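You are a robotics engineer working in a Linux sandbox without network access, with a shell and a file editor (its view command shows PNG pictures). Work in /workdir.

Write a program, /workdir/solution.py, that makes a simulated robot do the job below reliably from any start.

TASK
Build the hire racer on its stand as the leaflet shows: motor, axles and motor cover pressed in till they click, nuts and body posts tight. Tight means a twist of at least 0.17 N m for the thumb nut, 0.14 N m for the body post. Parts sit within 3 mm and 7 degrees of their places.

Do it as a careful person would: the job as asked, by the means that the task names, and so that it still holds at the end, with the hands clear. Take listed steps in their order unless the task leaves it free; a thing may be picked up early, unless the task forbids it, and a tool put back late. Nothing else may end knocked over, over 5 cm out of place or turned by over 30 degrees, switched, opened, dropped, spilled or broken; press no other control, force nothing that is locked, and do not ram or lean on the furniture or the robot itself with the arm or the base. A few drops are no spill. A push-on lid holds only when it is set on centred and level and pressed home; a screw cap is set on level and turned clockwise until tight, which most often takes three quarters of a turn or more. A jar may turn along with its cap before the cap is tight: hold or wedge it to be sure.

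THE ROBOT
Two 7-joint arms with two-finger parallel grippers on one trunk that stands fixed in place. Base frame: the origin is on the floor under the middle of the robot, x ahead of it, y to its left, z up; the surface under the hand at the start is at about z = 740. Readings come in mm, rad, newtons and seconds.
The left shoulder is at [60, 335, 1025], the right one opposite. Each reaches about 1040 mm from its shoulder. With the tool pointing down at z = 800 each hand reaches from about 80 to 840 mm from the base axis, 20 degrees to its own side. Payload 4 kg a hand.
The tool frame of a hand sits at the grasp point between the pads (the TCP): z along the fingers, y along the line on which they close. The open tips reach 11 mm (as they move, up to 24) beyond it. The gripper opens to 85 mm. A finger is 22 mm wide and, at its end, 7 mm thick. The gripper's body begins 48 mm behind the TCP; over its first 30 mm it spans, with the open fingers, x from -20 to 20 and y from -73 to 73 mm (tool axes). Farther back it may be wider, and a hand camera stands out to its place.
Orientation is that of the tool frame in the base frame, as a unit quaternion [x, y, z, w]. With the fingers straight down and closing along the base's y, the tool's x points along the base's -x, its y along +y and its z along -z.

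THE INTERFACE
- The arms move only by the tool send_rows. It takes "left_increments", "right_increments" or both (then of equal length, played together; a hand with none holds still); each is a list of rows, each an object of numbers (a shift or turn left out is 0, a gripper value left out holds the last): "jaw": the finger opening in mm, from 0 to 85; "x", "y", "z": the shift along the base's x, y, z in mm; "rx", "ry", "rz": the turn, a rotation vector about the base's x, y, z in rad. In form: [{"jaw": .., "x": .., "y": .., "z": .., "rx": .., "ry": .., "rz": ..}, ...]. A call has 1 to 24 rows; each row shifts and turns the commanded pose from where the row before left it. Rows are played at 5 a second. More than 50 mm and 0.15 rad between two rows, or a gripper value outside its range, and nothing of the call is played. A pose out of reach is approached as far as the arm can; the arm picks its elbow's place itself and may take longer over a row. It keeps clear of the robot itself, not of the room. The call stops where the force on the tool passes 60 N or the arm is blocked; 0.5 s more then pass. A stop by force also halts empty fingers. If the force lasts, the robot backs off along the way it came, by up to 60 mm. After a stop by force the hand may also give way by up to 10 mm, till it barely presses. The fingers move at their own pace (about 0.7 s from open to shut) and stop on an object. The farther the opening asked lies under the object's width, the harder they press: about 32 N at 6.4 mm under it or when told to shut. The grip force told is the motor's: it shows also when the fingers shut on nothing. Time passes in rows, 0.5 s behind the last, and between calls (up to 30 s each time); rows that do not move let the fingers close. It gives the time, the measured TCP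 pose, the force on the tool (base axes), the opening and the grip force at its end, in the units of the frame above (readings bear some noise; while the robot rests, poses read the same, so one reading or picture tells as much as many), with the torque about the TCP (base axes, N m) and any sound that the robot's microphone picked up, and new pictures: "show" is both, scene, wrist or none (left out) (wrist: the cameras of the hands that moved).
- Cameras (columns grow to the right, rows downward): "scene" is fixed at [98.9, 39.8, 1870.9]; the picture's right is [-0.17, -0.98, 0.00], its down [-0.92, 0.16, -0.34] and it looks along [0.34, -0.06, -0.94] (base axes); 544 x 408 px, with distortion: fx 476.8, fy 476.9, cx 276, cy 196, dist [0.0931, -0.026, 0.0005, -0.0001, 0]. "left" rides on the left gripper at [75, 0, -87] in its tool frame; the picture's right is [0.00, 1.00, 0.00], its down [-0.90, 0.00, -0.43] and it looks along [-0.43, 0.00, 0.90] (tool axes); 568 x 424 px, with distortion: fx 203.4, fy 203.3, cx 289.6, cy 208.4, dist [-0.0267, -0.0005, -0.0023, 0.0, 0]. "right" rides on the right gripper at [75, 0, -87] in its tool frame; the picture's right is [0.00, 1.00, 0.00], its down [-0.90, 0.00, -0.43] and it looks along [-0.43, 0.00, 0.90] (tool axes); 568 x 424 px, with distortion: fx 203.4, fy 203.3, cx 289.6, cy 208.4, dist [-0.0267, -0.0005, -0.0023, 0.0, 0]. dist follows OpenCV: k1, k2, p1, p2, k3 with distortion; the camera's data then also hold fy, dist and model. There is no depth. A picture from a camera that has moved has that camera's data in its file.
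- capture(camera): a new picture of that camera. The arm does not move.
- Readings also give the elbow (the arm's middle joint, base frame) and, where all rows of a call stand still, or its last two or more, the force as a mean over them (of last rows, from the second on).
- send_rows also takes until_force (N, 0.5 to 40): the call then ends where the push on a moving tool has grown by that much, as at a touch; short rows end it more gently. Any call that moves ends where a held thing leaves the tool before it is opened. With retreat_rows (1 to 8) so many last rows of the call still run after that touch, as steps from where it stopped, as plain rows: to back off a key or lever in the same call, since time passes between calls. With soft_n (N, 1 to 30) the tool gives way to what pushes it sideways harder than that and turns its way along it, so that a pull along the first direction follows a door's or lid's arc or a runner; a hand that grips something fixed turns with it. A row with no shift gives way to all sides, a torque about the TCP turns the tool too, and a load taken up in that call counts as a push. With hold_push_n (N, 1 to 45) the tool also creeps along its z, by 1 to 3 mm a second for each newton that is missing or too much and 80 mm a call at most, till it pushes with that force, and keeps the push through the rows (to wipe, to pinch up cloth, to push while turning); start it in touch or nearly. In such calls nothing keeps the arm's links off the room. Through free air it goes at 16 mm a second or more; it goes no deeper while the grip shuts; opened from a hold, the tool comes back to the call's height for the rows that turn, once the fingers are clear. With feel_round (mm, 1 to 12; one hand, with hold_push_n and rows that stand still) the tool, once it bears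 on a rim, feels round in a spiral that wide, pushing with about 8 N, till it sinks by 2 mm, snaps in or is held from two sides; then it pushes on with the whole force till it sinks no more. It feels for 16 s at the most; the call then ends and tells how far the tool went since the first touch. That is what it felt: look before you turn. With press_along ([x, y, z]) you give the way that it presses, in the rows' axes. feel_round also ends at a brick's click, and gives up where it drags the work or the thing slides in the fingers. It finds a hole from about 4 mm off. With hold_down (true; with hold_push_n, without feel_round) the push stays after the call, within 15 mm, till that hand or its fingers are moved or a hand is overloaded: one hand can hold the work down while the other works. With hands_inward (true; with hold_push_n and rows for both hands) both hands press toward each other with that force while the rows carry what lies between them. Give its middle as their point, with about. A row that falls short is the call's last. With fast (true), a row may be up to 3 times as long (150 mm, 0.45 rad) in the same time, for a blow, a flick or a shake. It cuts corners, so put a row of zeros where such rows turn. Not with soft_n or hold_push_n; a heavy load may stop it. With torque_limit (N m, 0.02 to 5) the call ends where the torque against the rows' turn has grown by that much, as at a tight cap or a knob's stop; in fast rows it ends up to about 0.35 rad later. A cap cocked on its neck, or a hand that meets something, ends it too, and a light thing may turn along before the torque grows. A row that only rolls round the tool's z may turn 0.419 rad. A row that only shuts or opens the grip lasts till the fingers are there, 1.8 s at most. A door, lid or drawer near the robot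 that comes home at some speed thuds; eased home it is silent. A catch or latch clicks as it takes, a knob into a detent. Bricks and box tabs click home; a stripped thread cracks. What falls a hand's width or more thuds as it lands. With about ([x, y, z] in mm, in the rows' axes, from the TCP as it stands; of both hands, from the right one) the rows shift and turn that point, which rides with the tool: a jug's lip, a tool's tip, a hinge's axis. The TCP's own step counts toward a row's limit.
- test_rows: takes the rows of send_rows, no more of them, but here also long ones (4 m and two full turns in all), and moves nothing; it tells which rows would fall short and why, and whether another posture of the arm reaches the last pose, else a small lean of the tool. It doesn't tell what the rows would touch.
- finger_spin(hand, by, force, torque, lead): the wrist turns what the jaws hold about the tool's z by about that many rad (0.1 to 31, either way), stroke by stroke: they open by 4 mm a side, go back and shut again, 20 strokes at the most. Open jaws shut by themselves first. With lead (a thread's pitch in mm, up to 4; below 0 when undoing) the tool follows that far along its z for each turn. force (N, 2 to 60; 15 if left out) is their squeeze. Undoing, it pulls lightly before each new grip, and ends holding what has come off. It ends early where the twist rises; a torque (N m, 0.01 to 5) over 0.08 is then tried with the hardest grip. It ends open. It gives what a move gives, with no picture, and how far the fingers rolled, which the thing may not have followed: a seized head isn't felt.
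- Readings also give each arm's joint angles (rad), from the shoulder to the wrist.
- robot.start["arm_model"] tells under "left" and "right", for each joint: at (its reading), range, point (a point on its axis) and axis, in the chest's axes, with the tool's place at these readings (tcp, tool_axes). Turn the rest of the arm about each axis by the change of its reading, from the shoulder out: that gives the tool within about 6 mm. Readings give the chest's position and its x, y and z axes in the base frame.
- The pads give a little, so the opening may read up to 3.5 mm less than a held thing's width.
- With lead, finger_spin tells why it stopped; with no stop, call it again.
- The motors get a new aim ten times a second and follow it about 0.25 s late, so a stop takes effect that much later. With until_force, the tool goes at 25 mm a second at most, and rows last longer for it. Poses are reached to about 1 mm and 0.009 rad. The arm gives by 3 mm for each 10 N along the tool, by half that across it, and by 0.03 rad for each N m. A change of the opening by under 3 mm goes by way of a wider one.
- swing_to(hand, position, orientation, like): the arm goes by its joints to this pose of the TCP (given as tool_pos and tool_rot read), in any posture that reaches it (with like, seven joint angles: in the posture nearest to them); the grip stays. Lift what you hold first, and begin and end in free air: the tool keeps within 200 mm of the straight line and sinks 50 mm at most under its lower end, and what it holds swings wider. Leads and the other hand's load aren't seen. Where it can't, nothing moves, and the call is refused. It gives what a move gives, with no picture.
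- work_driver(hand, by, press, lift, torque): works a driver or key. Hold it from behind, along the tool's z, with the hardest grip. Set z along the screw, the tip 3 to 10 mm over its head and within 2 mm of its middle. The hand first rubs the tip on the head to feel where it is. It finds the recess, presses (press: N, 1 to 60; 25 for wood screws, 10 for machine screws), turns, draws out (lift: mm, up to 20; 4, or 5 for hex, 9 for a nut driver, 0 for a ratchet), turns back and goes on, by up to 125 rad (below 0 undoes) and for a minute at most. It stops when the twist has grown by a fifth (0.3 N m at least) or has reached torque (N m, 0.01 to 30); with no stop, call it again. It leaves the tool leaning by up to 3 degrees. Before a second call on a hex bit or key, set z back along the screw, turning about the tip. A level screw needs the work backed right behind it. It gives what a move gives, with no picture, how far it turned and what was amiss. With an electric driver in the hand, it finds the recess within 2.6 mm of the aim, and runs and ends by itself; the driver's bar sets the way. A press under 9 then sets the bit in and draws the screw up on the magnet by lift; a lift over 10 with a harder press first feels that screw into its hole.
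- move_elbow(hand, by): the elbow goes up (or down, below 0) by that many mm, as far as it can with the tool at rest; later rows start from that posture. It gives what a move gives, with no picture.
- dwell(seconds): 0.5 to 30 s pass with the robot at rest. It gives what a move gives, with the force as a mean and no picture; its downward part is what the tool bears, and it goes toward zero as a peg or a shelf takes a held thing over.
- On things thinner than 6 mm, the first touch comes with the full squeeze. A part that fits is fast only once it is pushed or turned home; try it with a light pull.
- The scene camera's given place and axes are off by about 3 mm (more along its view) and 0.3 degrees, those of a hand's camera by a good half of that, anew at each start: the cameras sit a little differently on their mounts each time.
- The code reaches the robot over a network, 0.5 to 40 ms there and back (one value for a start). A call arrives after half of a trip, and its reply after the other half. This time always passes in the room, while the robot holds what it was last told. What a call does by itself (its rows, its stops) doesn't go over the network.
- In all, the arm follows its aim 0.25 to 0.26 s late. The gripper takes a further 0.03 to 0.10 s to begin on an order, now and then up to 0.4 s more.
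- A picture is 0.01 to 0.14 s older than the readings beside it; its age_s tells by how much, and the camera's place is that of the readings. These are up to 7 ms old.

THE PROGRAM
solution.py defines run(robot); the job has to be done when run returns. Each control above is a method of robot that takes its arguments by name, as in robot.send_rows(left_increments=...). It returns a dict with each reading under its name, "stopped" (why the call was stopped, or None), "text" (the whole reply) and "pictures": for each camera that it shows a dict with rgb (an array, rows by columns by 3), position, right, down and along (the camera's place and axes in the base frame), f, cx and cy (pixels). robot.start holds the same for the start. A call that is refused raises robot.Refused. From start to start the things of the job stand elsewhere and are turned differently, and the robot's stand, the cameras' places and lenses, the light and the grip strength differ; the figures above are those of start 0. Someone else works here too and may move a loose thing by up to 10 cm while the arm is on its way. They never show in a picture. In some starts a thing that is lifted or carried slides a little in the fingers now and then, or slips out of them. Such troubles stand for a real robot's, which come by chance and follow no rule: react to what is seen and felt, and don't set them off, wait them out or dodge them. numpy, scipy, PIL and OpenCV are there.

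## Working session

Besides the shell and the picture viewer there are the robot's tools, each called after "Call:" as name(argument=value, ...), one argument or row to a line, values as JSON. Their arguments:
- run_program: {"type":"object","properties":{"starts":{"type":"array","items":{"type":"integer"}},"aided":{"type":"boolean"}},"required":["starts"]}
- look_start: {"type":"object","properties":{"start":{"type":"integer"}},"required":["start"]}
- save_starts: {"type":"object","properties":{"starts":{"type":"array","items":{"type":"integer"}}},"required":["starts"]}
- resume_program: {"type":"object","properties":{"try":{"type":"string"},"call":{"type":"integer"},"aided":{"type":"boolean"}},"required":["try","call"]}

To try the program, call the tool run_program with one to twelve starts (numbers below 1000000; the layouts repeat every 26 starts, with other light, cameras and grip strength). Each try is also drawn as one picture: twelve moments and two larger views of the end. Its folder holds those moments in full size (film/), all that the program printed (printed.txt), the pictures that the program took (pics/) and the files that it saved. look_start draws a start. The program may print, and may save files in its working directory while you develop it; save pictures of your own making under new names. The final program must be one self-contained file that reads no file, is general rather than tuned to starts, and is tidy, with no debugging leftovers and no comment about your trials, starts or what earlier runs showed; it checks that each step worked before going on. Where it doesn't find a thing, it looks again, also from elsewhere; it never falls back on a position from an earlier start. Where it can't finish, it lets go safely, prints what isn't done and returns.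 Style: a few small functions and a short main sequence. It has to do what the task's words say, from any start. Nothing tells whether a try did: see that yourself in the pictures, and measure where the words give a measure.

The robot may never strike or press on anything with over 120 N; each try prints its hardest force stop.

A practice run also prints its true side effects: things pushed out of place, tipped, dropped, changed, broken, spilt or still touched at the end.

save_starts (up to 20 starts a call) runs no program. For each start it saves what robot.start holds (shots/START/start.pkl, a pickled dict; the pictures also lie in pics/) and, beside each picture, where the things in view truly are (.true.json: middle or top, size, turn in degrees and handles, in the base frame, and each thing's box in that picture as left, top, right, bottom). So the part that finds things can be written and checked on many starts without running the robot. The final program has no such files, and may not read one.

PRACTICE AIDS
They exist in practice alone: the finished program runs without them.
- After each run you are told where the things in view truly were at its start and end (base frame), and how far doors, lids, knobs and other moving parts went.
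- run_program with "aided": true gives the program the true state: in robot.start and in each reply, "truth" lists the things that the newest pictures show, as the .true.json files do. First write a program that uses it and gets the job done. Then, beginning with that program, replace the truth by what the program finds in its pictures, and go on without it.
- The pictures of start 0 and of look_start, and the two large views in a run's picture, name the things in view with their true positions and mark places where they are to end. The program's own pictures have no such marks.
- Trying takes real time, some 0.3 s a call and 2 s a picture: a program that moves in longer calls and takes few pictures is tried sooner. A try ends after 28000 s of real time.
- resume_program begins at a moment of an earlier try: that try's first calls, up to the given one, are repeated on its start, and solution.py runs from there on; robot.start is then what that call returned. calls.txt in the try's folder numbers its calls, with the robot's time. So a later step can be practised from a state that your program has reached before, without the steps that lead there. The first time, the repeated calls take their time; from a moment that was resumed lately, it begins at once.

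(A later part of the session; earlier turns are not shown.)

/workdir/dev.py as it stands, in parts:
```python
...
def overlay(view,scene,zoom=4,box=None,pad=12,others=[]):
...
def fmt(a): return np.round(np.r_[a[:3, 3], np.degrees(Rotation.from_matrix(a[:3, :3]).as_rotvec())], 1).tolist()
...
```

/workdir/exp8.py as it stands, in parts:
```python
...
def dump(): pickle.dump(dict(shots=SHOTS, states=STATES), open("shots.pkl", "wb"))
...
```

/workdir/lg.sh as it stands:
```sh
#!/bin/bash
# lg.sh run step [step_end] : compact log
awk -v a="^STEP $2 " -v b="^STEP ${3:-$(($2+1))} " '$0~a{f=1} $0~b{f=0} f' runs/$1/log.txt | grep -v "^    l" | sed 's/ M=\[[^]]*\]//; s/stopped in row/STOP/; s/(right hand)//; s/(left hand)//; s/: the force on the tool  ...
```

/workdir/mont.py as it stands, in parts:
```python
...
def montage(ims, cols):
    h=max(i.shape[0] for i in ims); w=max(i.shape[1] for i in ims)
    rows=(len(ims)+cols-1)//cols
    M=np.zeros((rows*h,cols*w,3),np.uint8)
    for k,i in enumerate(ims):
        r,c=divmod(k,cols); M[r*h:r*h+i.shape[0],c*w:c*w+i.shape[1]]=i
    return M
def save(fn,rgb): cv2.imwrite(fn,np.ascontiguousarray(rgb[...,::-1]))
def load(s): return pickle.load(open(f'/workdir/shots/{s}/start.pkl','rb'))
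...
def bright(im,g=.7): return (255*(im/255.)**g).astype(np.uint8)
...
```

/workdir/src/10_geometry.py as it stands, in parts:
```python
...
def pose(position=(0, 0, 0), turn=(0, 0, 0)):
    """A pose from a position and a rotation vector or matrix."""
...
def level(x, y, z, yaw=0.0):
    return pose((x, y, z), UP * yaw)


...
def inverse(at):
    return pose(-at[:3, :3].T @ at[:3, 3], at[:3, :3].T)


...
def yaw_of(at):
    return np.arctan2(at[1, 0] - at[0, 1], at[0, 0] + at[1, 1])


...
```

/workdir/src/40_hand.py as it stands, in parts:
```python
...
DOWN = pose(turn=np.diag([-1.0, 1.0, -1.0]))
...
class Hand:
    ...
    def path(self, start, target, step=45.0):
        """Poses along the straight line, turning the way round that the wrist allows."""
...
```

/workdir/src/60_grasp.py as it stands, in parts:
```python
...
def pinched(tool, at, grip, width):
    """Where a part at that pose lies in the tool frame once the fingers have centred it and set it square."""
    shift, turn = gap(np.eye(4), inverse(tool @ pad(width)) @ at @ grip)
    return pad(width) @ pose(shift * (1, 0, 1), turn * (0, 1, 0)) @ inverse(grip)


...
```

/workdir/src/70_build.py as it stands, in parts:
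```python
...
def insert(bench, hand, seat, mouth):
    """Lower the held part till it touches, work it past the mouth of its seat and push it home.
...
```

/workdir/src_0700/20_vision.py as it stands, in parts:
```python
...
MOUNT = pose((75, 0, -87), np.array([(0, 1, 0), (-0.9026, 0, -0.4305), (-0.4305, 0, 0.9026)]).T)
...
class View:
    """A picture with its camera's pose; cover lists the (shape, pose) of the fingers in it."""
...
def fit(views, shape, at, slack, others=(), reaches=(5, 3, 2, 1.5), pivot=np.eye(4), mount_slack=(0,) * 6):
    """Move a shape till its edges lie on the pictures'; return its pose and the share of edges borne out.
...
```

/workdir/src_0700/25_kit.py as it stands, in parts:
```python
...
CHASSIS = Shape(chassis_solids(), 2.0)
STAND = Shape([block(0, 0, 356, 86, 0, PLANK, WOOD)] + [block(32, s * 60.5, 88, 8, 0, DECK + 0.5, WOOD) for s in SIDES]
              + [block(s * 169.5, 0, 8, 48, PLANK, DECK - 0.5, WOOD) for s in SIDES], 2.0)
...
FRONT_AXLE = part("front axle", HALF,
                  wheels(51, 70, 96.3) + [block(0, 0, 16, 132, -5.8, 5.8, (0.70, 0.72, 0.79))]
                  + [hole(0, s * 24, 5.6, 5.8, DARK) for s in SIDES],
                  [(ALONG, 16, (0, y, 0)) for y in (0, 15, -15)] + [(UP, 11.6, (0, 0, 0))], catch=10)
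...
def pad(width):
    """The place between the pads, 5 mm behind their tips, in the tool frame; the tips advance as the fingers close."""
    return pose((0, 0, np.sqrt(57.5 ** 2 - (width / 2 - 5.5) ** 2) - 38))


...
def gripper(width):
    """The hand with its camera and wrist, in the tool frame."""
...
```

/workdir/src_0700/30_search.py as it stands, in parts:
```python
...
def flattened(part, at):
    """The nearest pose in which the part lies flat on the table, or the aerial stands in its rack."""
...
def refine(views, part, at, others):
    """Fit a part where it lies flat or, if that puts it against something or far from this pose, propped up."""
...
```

View /workdir/v/a.png

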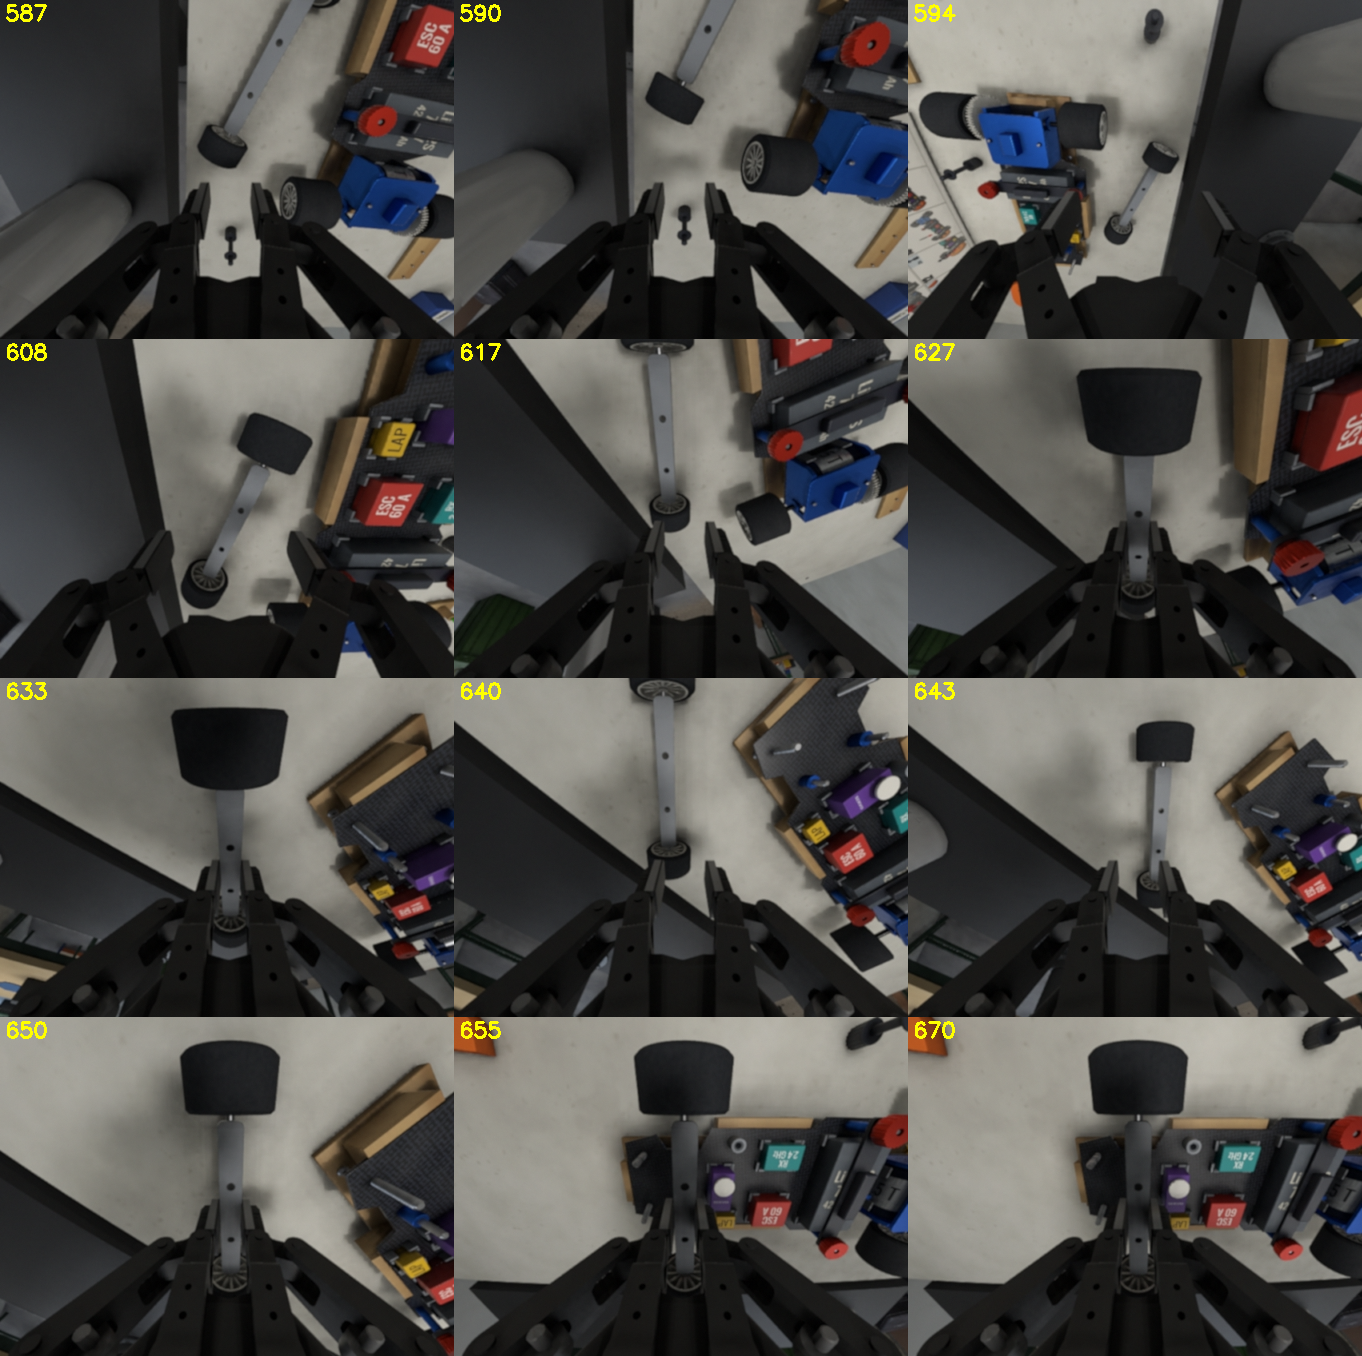

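```bash
cd /workdir && cat > off.py <<'EOF'
from dev import *
import json
def pic(run,n):
    f=glob.glob(f'/workdir/runs/{run}/pics/%03d_*.png'%n); f=[x for x in f if 'scene' not in x][0]
    p=json.load(open(f[:-3]+'json')); p['rgb']=cv2.imread(f)[...,::-1]; p['side']=f.split('_')[-1][:-4]; return p
def numbers(run): return sorted(int(os.path.basename(f).split('_')[0]) for f in glob.glob(f'/workdir/runs/{run}/pics/*.png') if not os.path.basename(f).startswith('000'))
def view(run,n,mounts={},width=85):
    p=pic(run,n); turn=Rotation.from_matrix(np.array([p[k] for k in ("right","down","along")]).T).as_matrix()
    tool=pose(p['position'],turn)@inverse(MOUNT)
    v=View(p,tool,mounts.get(p['side'],MOUNT),[(gripper(width),tool)]); v.side=p['side']; v.n=n; return v
def tf(a): return np.round(np.r_[a[:3,3],np.degrees(yaw_of(a@DOWN)),np.degrees(np.arccos(min(1,-a[2,2])))],1).tolist()
def calib(run,ns,car):
    views=[view(run,n) for n in ns]
    for reaches in ((5,3,2,1.5),(1.5,1.5)):
        car,share=fit(views,CHASSIS,car,(5,5,0,0,0,.05),[(STAND,car)],reaches,mount_slack=(2,2,2,.005,.005,.005))
        m=inverse(views[0].tool)@views[0].at
        print('calib',views[0].side,round(share,2),fmt(car),fmt(inverse(MOUNT)@m))
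    return m,car
def sheet(ims,c,fn='v/a.png'): save(fn,montage(ims,c))
EOF
cat > /tmp/a.py <<'EOF'
import sys; sys.path.insert(0,'/workdir')
from off import *
R='028_start302'
mr,car=calib(R,(41,44,48,51),level(420,-100,740,np.pi/2)); ml,car=calib(R,(58,62,65,69),car)
M=dict(left=ml,right=mr); pickle.dump((M,car),open('/tmp/m302.pkl','wb'))
for n in numbers(R):
    if 580<n<1200: print(n,tf(view(R,n).tool))
R='028_start300'
for n in numbers(R):
    if n<180 or n>1205: print(n,tf(view(R,n).tool))
EOF
python3 /tmp/a.py
```

```text
calib right 0.59 [419.6, -100.1, 740.0, 0.0, 0.0, 89.9] [1.6, -0.2, 1.9, -0.2, -0.1, -0.1]
calib right 0.6 [419.6, -100.1, 740.0, 0.0, 0.0, 89.9] [1.6, -0.2, 1.9, -0.2, -0.1, -0.1]
calib left 0.55 [420.9, -100.9, 740.0, 0.0, 0.0, 90.0] [-1.7, 1.6, -1.4, 0.0, 0.0, -0.0]
calib left 0.56 [420.9, -100.9, 740.0, 0.0, 0.0, 90.0] [-1.8, 1.7, -1.5, 0.0, 0.1, -0.1]
584 [420.9, -136.7, 897.8, -7.4, 0.0]
587 [248.7, -216.5, 856.7, -82.6, 0.0]
590 [255.2, -265.4, 850.2, -82.6, 0.0]
594 [271.6, -219.1, 910.6, 94.3, 0.0]
597 [269.9, -218.9, 909.2, -151.2, 0.2]
600 [268.8, -219.1, 910.5, -36.7, 0.4]
604 [253.1, -123.3, 830.7, -3.3, 0.1]
608 [266.7, -108.3, 815.7, -88.8, 0.2]
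611 [283.1, -123.9, 830.7, 179.6, 0.3]
614 [268.7, -138.7, 815.9, 93.6, 0.0]
617 [256.1, -163.0, 861.4, -112.4, 15.2]
620 [238.3, -102.6, 849.1, -112.3, 15.8]
627 [266.8, -118.9, 785.7, -111.8, 14.8]
633 [302.3, 102.8, 816.8, -135.8, 11.6]
640 [272.0, 43.3, 849.4, -135.3, 0.0]
643 [279.4, 108.4, 855.5, -135.4, 0.0]
650 [301.7, 97.7, 785.6, -135.8, 0.3]
655 [419.5, 7.4, 846.6, 179.4, 0.4]
670 [420.6, 7.8, 845.1, 179.5, 0.0]
685 [420.1, 7.7, 845.9, 179.8, 0.3]
698 [419.0, 8.4, 844.9, 179.7, 0.3]
712 [418.1, 8.5, 845.4, -179.8, 0.2]
728 [419.3, 8.5, 845.1, -179.8, 0.0]
741 [419.6, 7.8, 845.8, 179.7, 0.3]
757 [419.1, 8.1, 845.0, -179.8, 0.5]
771 [419.7, 8.3, 845.2, -179.8, 0.0]
786 [418.5, 8.3, 844.5, -179.6, 0.3]
804 [301.1, 100.5, 815.0, -134.4, 0.6]
811 [273.4, 44.8, 849.6, -134.8, 0.0]
814 [280.7, 110.3, 856.0, -134.8, 0.0]
819 [304.6, 99.7, 786.0, -134.4, 0.0]
823 [419.0, 7.3, 845.8, -179.6, 0.3]
838 [419.9, 8.7, 845.0, -179.6, 0.2]
853 [419.8, 9.2, 846.2, -179.9, 0.5]
866 [419.9, 8.0, 846.5, -179.4, 0.0]
879 [418.9, 8.2, 847.0, -179.7, 0.2]
894 [417.9, 7.7, 845.4, -179.5, 0.3]
910 [420.2, 7.5, 846.0, -179.7, 0.0]
923 [418.5, 8.6, 846.1, -179.2, 0.0]
938 [419.1, 7.6, 845.1, -179.3, 0.0]
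955 [419.6, 7.8, 845.6, -179.8, 0.2]
973 [301.2, 99.8, 815.8, -134.6, 0.0]
980 [271.8, 42.4, 849.7, -134.7, 0.5]
983 [278.0, 105.7, 855.8, -134.7, 0.0]
988 [300.2, 102.6, 785.3, -134.7, 0.1]
997 [300.6, 102.5, 909.4, -109.5, 0.0]
1000 [300.6, 99.4, 912.1, 136.1, 0.1]
1003 [300.1, 101.5, 909.8, 21.2, 0.3]
1008 [281.4, 100.7, 816.3, 3.8, 0.0]
1011 [298.3, 87.9, 816.0, 89.4, 0.3]
1016 [312.3, 103.2, 815.4, -178.8, 0.0]
1019 [298.5, 116.9, 816.7, -93.0, 0.1]
1023 [324.7, 160.1, 852.0, 45.7, 0.2]
1026 [317.2, 95.2, 855.3, 45.7, 0.0]
1031 [297.0, 102.6, 786.3, 45.7, 0.0]
1035 [420.1, 6.6, 846.4, -179.9, 0.0]
1048 [420.3, 8.4, 845.6, -179.8, 0.4]
1065 [420.7, 7.4, 845.3, 179.7, 0.0]
1079 [419.8, 8.4, 846.6, -179.8, 0.0]
1092 [420.4, 8.2, 846.1, 179.8, 0.1]
1107 [420.7, 8.6, 846.0, -179.7, 0.0]
1123 [421.3, 8.6, 845.0, -180.0, 0.2]
1136 [421.0, 8.4, 846.3, -180.0, 0.0]
1151 [420.5, 8.4, 846.1, 179.9, 0.4]
1166 [420.9, 8.3, 846.3, -179.7, 0.3]
1184 [300.9, 98.2, 815.9, 44.9, 0.1]
1191 [328.0, 156.3, 851.2, 45.0, 0.0]
1194 [321.6, 90.8, 854.8, 45.0, 0.0]
1199 [297.6, 102.0, 784.7, 44.9, 0.0]
6 [398.7, 419.5, 1040.4, 39.2, 0.0]
9 [398.6, 148.7, 1040.4, -2.9, 0.0]
13 [649.8, 148.8, 1039.8, 7.6, 0.0]
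16 [647.5, 419.3, 1041.5, 33.6, 0.0]
21 [400.4, -419.6, 1040.2, -39.6, 0.0]
24 [400.3, -150.0, 1040.6, 3.4, 0.7]
28 [652.2, -148.9, 1041.0, -8.0, 0.0]
31 [649.1, -418.9, 1038.6, -33.4, 0.6]
39 [643.6, -229.8, 864.7, -35.6, 0.2]
42 [601.8, -153.6, 866.3, -113.3, 0.3]
46 [586.1, -181.1, 865.1, 148.2, 0.2]
49 [628.8, -87.3, 865.3, 69.5, 0.0]
54 [399.1, 419.6, 1039.9, -165.9, 0.1]
57 [399.8, 149.0, 1039.9, 151.6, 0.0]
61 [648.2, 150.6, 1040.2, 162.5, 0.2]
64 [648.7, 419.2, 1040.5, -171.6, 0.0]
69 [402.0, -419.6, 1040.3, 165.7, 0.4]
72 [401.5, -149.2, 1040.5, -151.3, 0.0]
76 [650.1, -151.3, 1038.6, -162.8, 0.2]
79 [648.9, -420.1, 1039.7, 171.9, 0.3]
85 [653.2, -226.2, 865.4, -35.5, 0.0]
88 [610.7, -147.9, 865.1, -113.2, 0.0]
92 [595.2, -177.2, 864.6, 148.1, 0.3]
95 [636.3, -84.0, 865.5, 69.7, 0.1]
100 [398.2, 419.3, 1040.7, -11.7, 0.0]
104 [396.4, 148.6, 1039.8, -54.1, 0.0]
107 [649.9, 150.8, 1041.3, -42.6, 0.0]
110 [649.7, 419.4, 1040.8, -17.1, 0.1]
115 [402.1, -419.6, 1041.6, 11.1, 0.0]
119 [399.8, -149.3, 1039.8, 53.9, 0.1]
122 [648.6, -148.6, 1040.7, 43.0, 0.0]
125 [651.4, -418.2, 1039.5, 17.0, 0.1]
131 [647.2, -231.8, 866.3, -35.7, 0.0]
134 [606.4, -153.0, 865.5, -113.5, 0.0]
137 [589.1, -181.9, 865.0, 147.8, 0.0]
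141 [630.7, -89.4, 864.8, 69.3, 0.0]
147 [649.2, 19.4, 866.8, 18.2, 0.6]
150 [613.2, -46.4, 866.0, 97.5, 0.0]
153 [583.3, -10.8, 864.7, -165.2, 0.0]
157 [614.0, -110.1, 865.3, -85.2, 0.2]
162 [519.7, 111.1, 837.3, -142.3, 0.0]
165 [536.1, 172.5, 841.9, -142.4, 0.0]
170 [555.4, 163.3, 771.5, -141.9, 0.0]
176 [605.1, -149.8, 831.7, 179.7, 0.0]
1209 [622.4, -165.5, 896.0, -32.4, 0.2]
1213 [444.0, -186.8, 851.5, 83.5, 0.3]
1217 [478.8, -242.2, 854.6, 83.5, 0.0]
1221 [458.2, -246.9, 911.1, 77.6, 0.4]
1224 [457.1, -248.9, 909.3, -167.8, 0.0]
1227 [455.9, -247.0, 909.9, -53.3, 0.1]
1231 [439.7, -238.3, 828.2, -35.5, 0.2]
1234 [459.0, -233.9, 858.2, -121.7, 0.0]
1237 [463.8, -256.0, 828.1, 146.7, 0.0]
1242 [444.2, -259.7, 813.9, 61.0, 0.0]
1253 [458.8, -313.6, 842.3, -113.3, 38.9]
1258 [492.5, -324.0, 822.2, -113.3, 38.8]
1269 [466.4, -305.0, 850.9, -108.7, 34.4]
1274 [500.9, -281.5, 858.5, -108.5, 34.5]
1284 [463.9, -303.1, 851.5, -108.3, 33.6]
1288 [498.0, -311.2, 831.7, -108.3, 33.2]
1298 [465.7, -303.8, 851.0, -108.6, 34.2]
1303 [499.3, -280.0, 858.7, -108.7, 34.2]
1313 [464.4, -303.9, 851.6, -108.3, 33.5]
1317 [498.6, -311.8, 831.2, -108.3, 33.5]
1328 [465.9, -304.2, 850.6, -108.6, 34.6]
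1333 [500.3, -281.0, 858.0, -108.7, 34.1]
1343 [463.2, -302.9, 850.8, -108.1, 32.9]
1346 [496.0, -279.9, 860.3, -108.1, 32.9]
```

```bash
cd /workdir && cat > /tmp/a.py <<'EOF'
import sys; sys.path.insert(0,'/workdir')
from off import *
R='028_start302'; M,car=pickle.load(open('/tmp/m302.pkl','rb'))
V=[view(R,n,M,32) for n in (640,643)]
at,sh=refine(V,FRONT_AXLE,flattened(FRONT_AXLE,level(300,100,0,np.radians(-45))),[]); print(fmt(at),sh)
a2,sh=fit(V,FRONT_AXLE.shape,at,(3,3,3,.1,.3,.1)); print(fmt(inverse(at)@a2),sh)
v=view(R,650,M,16); held=inverse(v.tool)@at; print('held',fmt(held))
held=pinched(v.tool,at,inverse(at)@v.tool@pad(16),16); print(fmt(held))
ims=[overlay(x,[(FRONT_AXLE.shape,at)],2,(130,0,450,330)) for x in V]+[overlay(v,[(FRONT_AXLE.shape,v.tool@held)],2,(130,0,450,330))]
for n in (655,670,786):
    v=view(R,n,M,16); c,sh=fit([v],CHASSIS,car,(1,1,0,0,0,.01),[(FRONT_AXLE.shape,v.tool@held)],(2.5,1.5)); print(n,fmt(c),sh,fmt(inverse(c)@v.tool@held))
    ims.append(overlay(v,[(FRONT_AXLE.shape,v.tool@held),(CHASSIS,c)],2,(130,0,450,330)))
sheet(ims,3)
EOF
python3 /tmp/a.py; awk '$1>=625 && $1<=680' runs/028_start302/calls.txt | tr '\n' ';'; grep -l . runs/026_start212/log.txt >/dev/null && ./lg.sh 026_start212 15
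```

```text
[302.0, 97.8, 765.6, 0.0, 0.0, -45.9] 0.6781456953642384
[-0.1, 0.0, 0.3, -0.1, 5.0, -0.1] 0.6265761396702231
held [0.2, 0.2, 20.0, 126.9, 127.1, 0.0]
[0.2, 0.2, 20.0, 126.9, 127.1, 0.0]
655 [419.5, -99.9, 740.0, 0.0, 0.0, 89.6] 0.3210070810385523 [107.0, 0.3, 86.6, 0.7, 0.3, 179.7]
670 [419.5, -99.9, 740.0, 0.0, 0.0, 89.6] 0.34618410700236035 [107.4, -0.6, 85.1, 0.8, -0.5, 179.8]
786 [419.9, -99.6, 740.0, 0.0, 0.0, 90.1] 0.34335443037974683 [107.5, 0.9, 84.5, -1.0, 0.1, -179.7]
625 970.1 s send_rows;626 970.8 s send_rows;627 971.5 s send_rows;628 972.2 s send_rows;629 973.3 s send_rows;630 975.3 s send_rows;631 976.0 s send_rows;632 976.9 s send_rows;633 976.9 s capture;634 977.9 s send_rows;635 978.6 s send_rows;636 982.2 s send_rows;637 984.0 s send_rows;638 985.7 s send_rows;639 986.4 s send_rows;640 987.1 s send_rows;641 987.8 s send_rows;642 988.9 s send_rows;643 990.8 s send_rows;644 991.5 s send_rows;645 992.5 s send_rows;646 992.5 s capture;647 993.5 s send_rows;648 994.2 s send_rows;649 997.8 s send_rows;650 999.5 s send_rows;651 1001.2 s send_rows;652 1001.9 s send_rows;653 1002.6 s send_rows;654 1003.4 s send_rows;655 1004.5 s send_rows;656 1006.6 s send_rows;657 1007.3 s send_rows;658 1008.2 s send_rows;659 1008.2 s capture;660 1009.2 s send_rows;661 1010.0 s send_rows;662 1011.4 s send_rows;663 1013.1 s send_rows;664 1018.9 s send_rows;665 1020.6 s send_rows;666 1022.3 s send_rows;667 1023.0 s send_rows;668 1023.7 s send_rows;669 1024.4 s send_rows;670 1025.5 s send_rows;671 1027.7 s send_rows;672 1028.4 s send_rows;673 1029.1 s send_rows;674 1030.0 s send_rows;675 1030.0 s capture;676 1031.0 s send_rows;677 1031.7 s send_rows;678 1034.5 s send_rows;679 1036.2 s send_rows;680 1037.9 s send_rows;STEP 15 press_in front axle t=946 call 618 cpu 78
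619 t=951 r 21r [-195.5 -453.1 103.5 -2.78] -> [370.7 -481.8 998.6 155.0 0.2] F=[0.3 0.1 -0.2] w=39.4 g=0.1 
620 t=954 l 10r [98.1 -102.1 -149.6 -1.22] [32.0] -> [468.7 377.8 850.4 135.3 0.2] F=[-0.1 0.3 0.1] w=31.8 g=0.0 
621 t=955 l 2r [0 0 0.0 0] -> [468.4 378.0 850.7 135.4 0.3] F=[0.0 0.1 0.7] w=31.8 g=0.1 
623 t=956 l 2r [63.4 -6.2 4.7 -0.0] -> [530.6 372.8 855.6 135.0 0.1] F=[0.2 -0.1 0.0] w=31.8 g=0.0 
624 t=957 l 2r [0 0 0.0 0] -> [529.8 372.5 856.5 135.0 0.3] F=[0.0 0.5 -0.3] w=31.8 g=0.1 
fit: front axle share 0.20 moved [-1.6 -0.8 0.0 0.0 -0.0 1.0]
fit: front axle share 0.00 moved [0.0 0.0 0.0 0.0 0.0 0.0]
626 t=958 l 1r [-0.8 -0.3 0.9 -0.0] [85.0] -> [530.2 372.9 857.8 135.0 0.3] F=[0.5 -0.6 0.3] w=85.1 g=0.0 
627 t=962 l 21r [-4.9 -22.3 52.9 2.82] -> [525.3 350.8 907.3 -63.5 0.3] F=[0.1 -0.2 1.2] w=85.1 g=0.0 
628 t=963 l 2r [0 0 0.0 0] -> [525.4 350.9 907.6 -63.8 0.1] F=[0.1 0.4 -0.7] w=85.1 g=0.0 
630 t=967 l 15r [-0.2 -0.4 2.7 -2.0] -> [526.1 350.2 910.7 -178.3 0.4] F=[-0.7 1.1 -0.5] w=85.1 g=0.1 
631 t=968 l 2r [0 0 0.0 0] -> [525.8 349.8 910.4 -178.2 0.5] F=[0.2 0.4 -0.6] w=85.1 g=0.0 
633 t=971 l 15r [-1.0 0.2 -0.7 -2.0] -> [526.3 349.9 911.6 67.2 0.2] F=[0.2 0.9 -1.0] w=85.1 g=0.1 
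634 t=972 l 2r [0 0 0.0 0] -> [526.1 350.1 911.2 67.4 0.1] F=[-0.4 0.7 -0.4] w=85.1 g=0.0 
636 t=984 l 1r [-0.2 0.2 -0.4 0.0] [85.0] -> [525.5 351.0 910.2 67.4 0.1] F=[-0.3 -0.5 -0.1] w=85.1 g=0.0 
637 t=985 l 3r [-15.2 -16.4 -94.7 -0.31] -> [507.2 333.0 813.9 49.7 0.5] F=[0.3 -0.3 0.2] w=85.1 g=0.0 
638 t=986 l 1r [3.4 1.1 2.1 -0.0] -> [511.2 334.9 816.0 49.8 0.1] F=[0.5 0.1 0.4] w=85.1 g=0.0 
639 t=986 l 2r [0 0 0.0 0] -> [511.1 334.9 815.6 49.8 0.1] F=[-0.9 -0.8 -0.2] w=85.1 g=0.1 
641 t=987 l 1r [0.2 0.4 10.1 0.0] -> [511.9 336.4 826.2 49.8 0.3] F=[0.0 0.7 -0.3] w=85.1 g=0.1 
642 t=990 l 12r [19.7 -0.4 -0.1 1.5] -> [532.4 335.8 827.9 135.2 0.3] F=[0.2 0.8 0.6] w=85.1 g=0.0 
643 t=991 l 1r [-1.4 -0.8 -11.9 0.0] -> [531.7 335.2 816.5 135.7 0.4] F=[0.9 -0.4 0.3] w=85.1 g=0.2 
644 t=992 l 2r [0 0 0.0 0] -> [531.8 335.4 816.6 135.7 0.4] F=[0.5 0.8 -0.2] w=85.1 g=0.1 
646 t=993 l 1r [0.4 0.3 9.9 0.0] -> [532.6 334.7 825.9 135.7 0.4] F=[-0.5 -0.1 0.1] w=85.1 g=0.1 
647 t=996 l 12r [-1.5 21.4 -0.0 1.6] -> [529.8 356.6 824.7 -132.7 0.0] F=[-0.7 -0.7 -0.2] w=85.1 g=0.1 
648 t=996 l 1r [0.7 -0.1 -8.7 -0.0] -> [530.2 356.6 816.7 -132.8 0.1] F=[0.0 -0.1 0.4] w=85.1 g=0.0 
649 t=997 l 2r [0 0 0.0 0] -> [530.2 356.5 817.0 -132.8 0.0] F=[0.2 -0.3 -0.4] w=85.1 g=0.1 
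651 t=1000 l 12r [-20.3 -0.1 -0.4 1.5] -> [509.7 357.1 817.4 -47.1 0.2] F=[-0.1 -0.1 0.6] w=85.1 g=0.0 
652 t=1001 l 2r [0 0 0.0 0] -> [509.8 357.2 817.5 -47.3 0.1] F=[0.2 0.1 0.3] w=85.1 g=0.1 
seek: front axle [520.2 345.4 766.2 8.3 -19.6 44.6] err=[0.2 0.4 0.2] yaw 0.1 truetilt 20
confirm: True front axle [520.2 345.4 766.2 8.3 -19.6 44.6] err=[0.2 0.4 0.2] yaw 0.1 truetilt 20
plan_aside: left tool [518.3 337.8 784.0 137.3 23.9] wrist 0.8 w 16 open 32 end [550.0 300.0 765.6 0.0 0.0 89.6]
GRASP left tool [518.3 337.8 784.0 137.3 23.9] wrist 0.8 w 16 open 32 end [550.0 300.0 765.6 0.0 0.0 89.6]
654 t=1031 l 23r [5.7 -31.1 -6.0 -3.07] [32.0] -> [515.1 323.8 809.3 137.2 23.8] F=[-0.8 0.1 -0.9] w=31.5 g=0.0 
655 t=1032 l 1r [0.3 2.2 2.1 0.0] -> [515.3 326.5 811.5 137.0 23.9] F=[0.1 0.1 0.2] w=31.5 g=0.1 
656 t=1033 l 6r [3.0 11.5 -27.5 0.0] {uf: 5} -> [517.0 337.2 784.4 137.0 23.9] F=[0.3 0.1 -0.1] w=31.5 g=0.0 
657 t=1034 l 1r [0 0 0 0] [0.0] -> [516.8 337.3 784.4 137.6 23.9] F=[0.4 -0.2 0.1] w=16.3 g=28.0 
658 t=1035 l 2r [0 0 0.0 0] -> [516.8 337.3 784.4 137.6 23.9] F=[-0.4 -0.2 0.1] w=16.3 g=27.6 
660 t=1037 l 7r [-1.1 -0.3 30.3 0.01] {uf: 10} -> [516.3 337.7 814.3 137.6 23.9] F=[-0.1 0.7 -0.9] w=16.3 g=28.3 
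pick_up: width 16.3 marks 207
661 t=1039 l 7r [36.6 -37.5 1.2 0.77] -> [552.5 298.6 815.7 179.7 12.7] F=[1.1 -0.1 -1.0] w=16.3 g=27.7 
662 t=1040 l 2r [0 0 0.0 0] -> [552.7 299.0 816.0 179.5 12.6] F=[-0.2 -0.9 -0.3] w=16.3 g=28.2 
fit: seen share 0.97 moved [-0.0 -0.0 -0.0 0.0 0.0 0.0]
follow_slide: moved [0.0 0.0 0.0 0.0 0.0 0.0] err=[-0.7 0.0 0.1] yaw 0.6 truetilt 2
664 t=1041 l 1r [0.7 1.4 -15.1 -0.0] -> [554.2 299.9 803.0 179.7 12.1] F=[0.0 0.3 -1.4] w=16.3 g=27.8 
665 t=1044 l 12r [-1.0 0.1 -22.4 -0.0] {uf: 4} -> [552.7 301.1 785.6 179.7 12.3] F=[0.7 0.2 -0.5] w=16.0 g=27.8 STOP 11 
666 t=1045 l 1r [0 0 0 0] [32.0] -> [552.6 301.0 785.7 179.7 12.3] F=[-0.4 0.0 0.7] w=32.3 g=0.1 
667 t=1046 l 4r [10.5 -0.3 49.0 -0.0] -> [562.4 302.2 834.0 179.7 12.3] F=[-0.3 0.3 0.1] w=32.3 g=0.1 
668 t=1048 l 2r [-73.5 -19.9 15.8 -0.0] [32.0] -> [492.3 283.1 849.1 179.7 0.3] F=[0.7 -0.5 0.3] w=32.3 g=0.1 
669 t=1048 l 1r [-3.0 -1.5 1.0 -0.0] -> [488.1 280.6 850.1 179.7 0.3] F=[-0.5 -0.2 0.0] w=32.3 g=0.0 
670 t=1049 l 2r [0 0 0.0 0] -> [488.5 280.4 849.8 179.7 0.2] F=[-0.2 0.9 0.5] w=32.3 g=0.1 
672 t=1050 l 2r [50.9 40.2 5.0 -0.0] -> [540.9 320.7 854.7 179.5 0.1] F=[-0.5 0.0 -0.8] w=32.3 g=0.1 
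673 t=1051 l 2r [0 0 0.0 0] -> [540.8 321.0 854.9 179.7 0.3] F=[-0.1 0.1 0.7] w=32.3 g=0.0 
fit: front axle share 0.72 moved [-3.5 0.1 0.0 0.0 0.0 -0.3]
fit: front axle share 0.07 moved [1.7 0.8 0.0 -0.0 -0.0 1.2]
fit: front axle share 0.06 moved [0.5 2.3 -2.7 -0.9 -4.5 -0.1]
fit: front axle share 0.07 moved [0.7 -0.5 1.8 1.0 -3.5 1.7]
fit: front axle share 0.06 moved [-0.7 -0.4 -1.3 0.3 4.3 0.7]
fit: front axle share 0.06 moved [2.2 0.4 -5.0 4.3 2.6 1.3]
confirm: True front axle [549.3 297.7 765.6 -0.0 -0.0 89.3] err=[-0.7 -0.3 -0.4] yaw 0.3 truetilt 9
GRASP left tool [549.3 297.7 785.1 179.3 0.0] wrist -0.1 w 16 open 32 end [570.0 157.8 792.0 0.0 0.0 89.6]
675 t=1052 l 2r [8.4 -23.0 -39.6 -0.0] [32.0] -> [546.1 297.9 815.5 179.3 0.3] F=[0.2 -0.3 0.8] w=32.3 g=0.0 
676 t=1053 l 1r [3.2 -0.2 -0.4 -0.0] -> [549.4 297.3 815.9 179.4 0.1] F=[0.2 -0.5 0.8] w=32.3 g=0.1 
677 t=1055 l 7r [-0.0 0.2 -30.4 -0.0] {uf: 5} -> [549.2 296.8 785.7 179.3 0.2] F=[-0.9 0.0 -0.1] w=32.3 g=0.0 
678 t=1056 l 1r [0 0 0 0] [0.0] -> [549.2 296.9 786.0 179.3 0.1] F=[0.1 0.7 0.8] w=16.9 g=27.8 
679 t=1057 l 2r [0 0 0.0 0] -> [549.2 296.8 786.0 179.3 0.1] F=[0.4 0.0 0.8] w=16.9 g=27.9 
681 t=1059 l 7r [-0.1 -0.6 30.7 0.0] {uf: 10} -> [548.9 294.2 815.7 179.3 0.1] F=[0.2 -0.3 -0.9] w=16.3 g=27.4 
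pick_up: width 16.3 marks 244
682 t=1060 l 1r [0.0 0.0 5.5 -0.0] -> [548.5 294.4 821.5 179.3 0.1] F=[-0.4 0.5 -1.4] w=16.3 g=27.8 
683 t=1062 l 7r [21.2 -136.5 29.7 0.0] -> [570.0 160.5 851.1 179.3 0.3] F=[-1.3 0.9 -0.4] w=16.3 g=27.4 
684 t=1063 l 1r [-0.1 -2.7 -4.7 0.0] -> [570.7 157.5 846.7 179.8 0.3] F=[-1.0 1.1 -2.1] w=16.3 g=28.2 
685 t=1064 l 2r [0 0 0.0 0] -> [570.7 157.4 846.9 179.8 0.3] F=[-0.2 0.1 -1.1] w=16.3 g=28.0 
fit: seen share 0.94 moved [0.1 0.0 -0.0 0.0 0.0 -0.0]
follow_slide: moved [0.0 0.0 0.0 0.0 0.0 0.0] err=[-0.2 0.5 -0.5] yaw -0.3 truetilt 5
fit: chassis share 0.52 moved [0.2 -0.3 0.0 0.0 0.0 -0.2]
follow_car: [569.5 50.0 740.0 0.0 0.0 89.4]
687 t=1064 l 2r [0.2 0.3 -13.2 -0.01] -> [570.1 156.7 834.2 179.5 0.1] F=[0.2 0.1 0.2] w=16.3 g=28.0 
688 t=1065 l 1r [0.1 0.4 -4.3 -0.0] -> [570.4 156.9 828.6 179.4 0.2] F=[0.1 -0.2 -0.8] w=16.3 g=28.5 
689 t=1067 l 14r [0.0 0.4 -19.7 -0.0] {uf: 3} -> [571.0 157.3 824.9 179.4 0.1] F=[0.4 -0.8 -2.4] w=16.3 g=28.2 STOP 5 
off_seat: [-0.7 -0.5 12.5]
690 t=1068 l 6r [0 0 0.0 0] {push: 5} -> [570.8 157.8 816.1 179.4 0.4] F=[-2.3 2.4 0.5] w=16.3 g=27.8 
off_seat: [-0.1 -0.2 3.7]
off_seat: [-0.1 -0.2 3.7]
691 t=1070 l 6r [0 0 0.0 0] {push: 20} -> [570.6 157.8 811.6 179.5 0.2] F=[-7.0 4.1 20.7] w=16.2 g=27.7 heard: snap
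692 t=1072 l 1r [0 0 0 0] [20.6] -> [570.6 157.7 811.6 179.5 0.2] F=[0.2 0.2 0.1] w=20.2 g=0.1 
693 t=1073 l 4r [0.1 -0.0 50.0 0.0] -> [571.3 158.2 851.5 179.4 0.1] F=[0.1 0.4 0.1] w=20.2 g=0.1 
```

View /workdir/v/a.png

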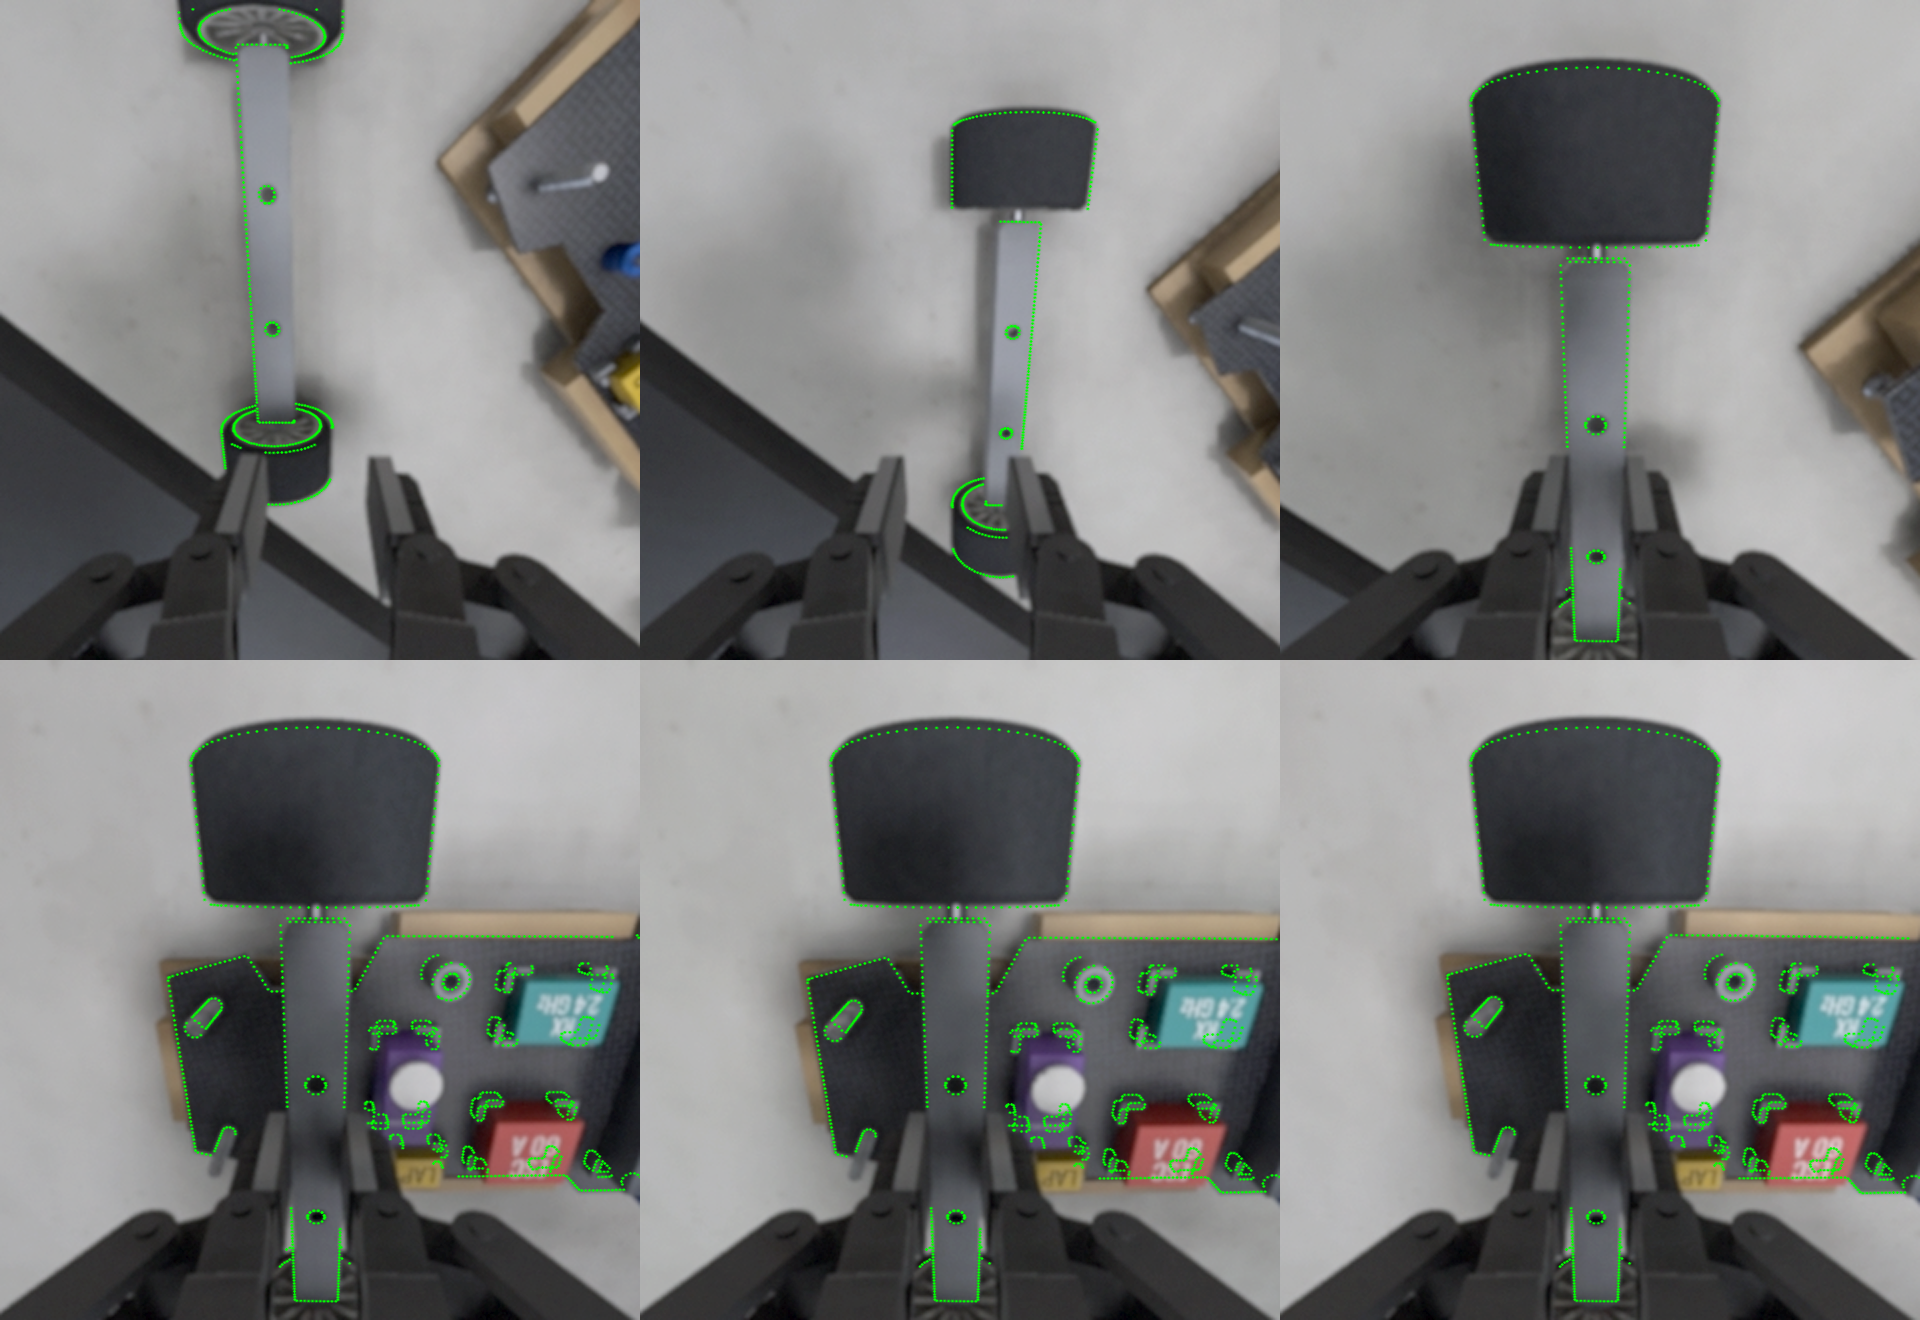

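```bash
cd /workdir && grep -H -E "(seek|confirm).*front axle.*truetilt" runs/*/log.txt | awk '{print $1,$NF}' | sed 's/runs.//; s/.log.txt://' | awk '$2>12' | tr '\n' ';'; echo; grep -H -E "(seek|confirm).*bumper.*truetilt" runs/*/log.txt | awk '{print $1,$NF}' | sed 's/runs.//; s/.log.txt://' | awk '$2>12' | tr '\n' ';'; echo; for r in 301 303; do ls runs/028_start$r/pics | grep png | sed 's/.png//' | sort -n | tr '\n' ' ' | tail -c 520; echo; done
```

```text
024_start137 22;024_start137 22;024_start142 78;024_start142 78;024_start142 78;024_start142 99;024_start142 99;024_start142 84;024_start142 84;024_start142 84;024_start142 84;024_start142 96;024_start142 96;024_start142 84;024_start142 84;024_start142 96;024_start142 96;024_start142 84;024_start142 84;024_start155 17;024_start155 17;025_start203 93;025_start203 93;025_start203 93;025_start203 96;025_start203 96;026_start209 13;026_start209 13;026_start212 20;026_start212 20;
024_start137 89;024_start137 89;024_start137 89;024_start137 89;024_start137 89;024_start137 89;024_start137 89;024_start137 89;024_start137 89;024_start137 89;024_start137 89;024_start137 89;024_start137 89;024_start137 89;024_start137 89;024_start137 89;024_start137 89;024_start137 89;024_start137 89;024_start137 89;024_start137 89;024_start137 89;024_start137 89;024_start137 89;024_start137 89;024_start155 44;024_start155 44;024_start155 44;024_start155 44;024_start155 44;024_start155 44;024_start155 44;024_start155 44;024_start155 44;024_start155 44;024_start155 44;024_start155 44;024_start155 44;024_start155 44;024_start155 44;024_start155 44;024_start155 44;024_start155 44;
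5_left 309_left 312_left 320_left 325_left 336_left 340_left 343_left 348_left 354_left 364_left 368_left 371_left 378_left 384_left 410_left 419_right 422_right 429_right 436_right 463_right 500_right 543_right 561_right 580_right 584_right 587_right 595_right 601_right 615_left 618_left 625_left 631_left 641_left 645_right 648_right 657_right 664_right 690_right 721_left 726_right 731_right 740_right 746_right 757_left 762_left 770_left 777_left 801_left 833_left 839_right 843_right 849_right 854_right 868_right 
_right 571_right 578_right 585_right 615_right 619_right 624_right 629_right 636_right 663_right 705_right 747_right 765_right 783_right 786_right 789_right 797_right 804_right 807_right 810_right 814_right 819_right 822_right 825_right 831_right 834_right 840_right 846_right 856_left 860_left 866_left 871_left 883_left 886_left 891_left 897_left 907_left 912_left 917_left 926_left 932_left 955_left 987_left 992_left 997_left 1007_left 1013_left 1038_left 1067_left 1070_left 1074_left 1082_left 1088_left 1099_left 
```

```bash
cd /workdir && cat > /tmp/a.py <<'EOF'
import sys; sys.path.insert(0,'/workdir')
from off import *
def crop(R,n,b=(230,90,350,330),z=3.5):
    im=pic(R,n)['rgb'][b[1]:b[3],b[0]:b[2]]; im=np.ascontiguousarray(bright(cv2.resize(im,None,fx=z,fy=z,interpolation=cv2.INTER_CUBIC))); cv2.putText(im,f'{R[-3:]} {n}',(5,20),0,.7,(255,255,0),2); return im
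sheet([crop('028_start302',650),crop('028_start302',1031),crop('028_start301',625),crop('028_start303',866)],4)
EOF
python3 /tmp/a.py; grep -E "^STEP|TROUBLE|front axle.*truetilt|heard" runs/025_start203/log.txt | cut -c1-170 | grep -A25 "STEP.*front axle" | head -50
```

```text
STEP 4 plan 2 front axle t=640 call 383 cpu 156
  confirm (0.5s): True front axle [356.8 -87.8 765.6 0.0 0.0 175.0] err=[-0.2 0.2 -0.4] yaw -0.0 truetilt 8
  seek (50.8s): front axle [501.2 77.5 789.7 -76.0 -65.8 -89.8] err=[0.2 0.5 -0.3] yaw 64.0 truetilt 93
STEP 5 press_in front axle t=710 call 427 cpu 207
  confirm (1.0s): True front axle [501.4 77.4 789.7 -76.0 -65.5 -89.7] err=[0.4 0.4 -0.3] yaw 64.3 truetilt 93
TROUBLE t=836 call 474: the left hand can't reach that far
  confirm (1.0s): True front axle [501.1 77.3 789.6 -76.6 -66.0 -89.6] err=[0.1 0.3 -0.4] yaw 63.9 truetilt 93
  seek (31.1s): front axle [347.2 -201.2 765.6 -111.9 -27.5 -111.9] err=[0.2 -0.2 -0.4] yaw -0.4 truetilt 96
  confirm (0.3s): True front axle [346.8 -200.7 765.6 -112.0 -27.3 -112.0] err=[-0.2 0.3 -0.4] yaw -0.6 truetilt 96
```

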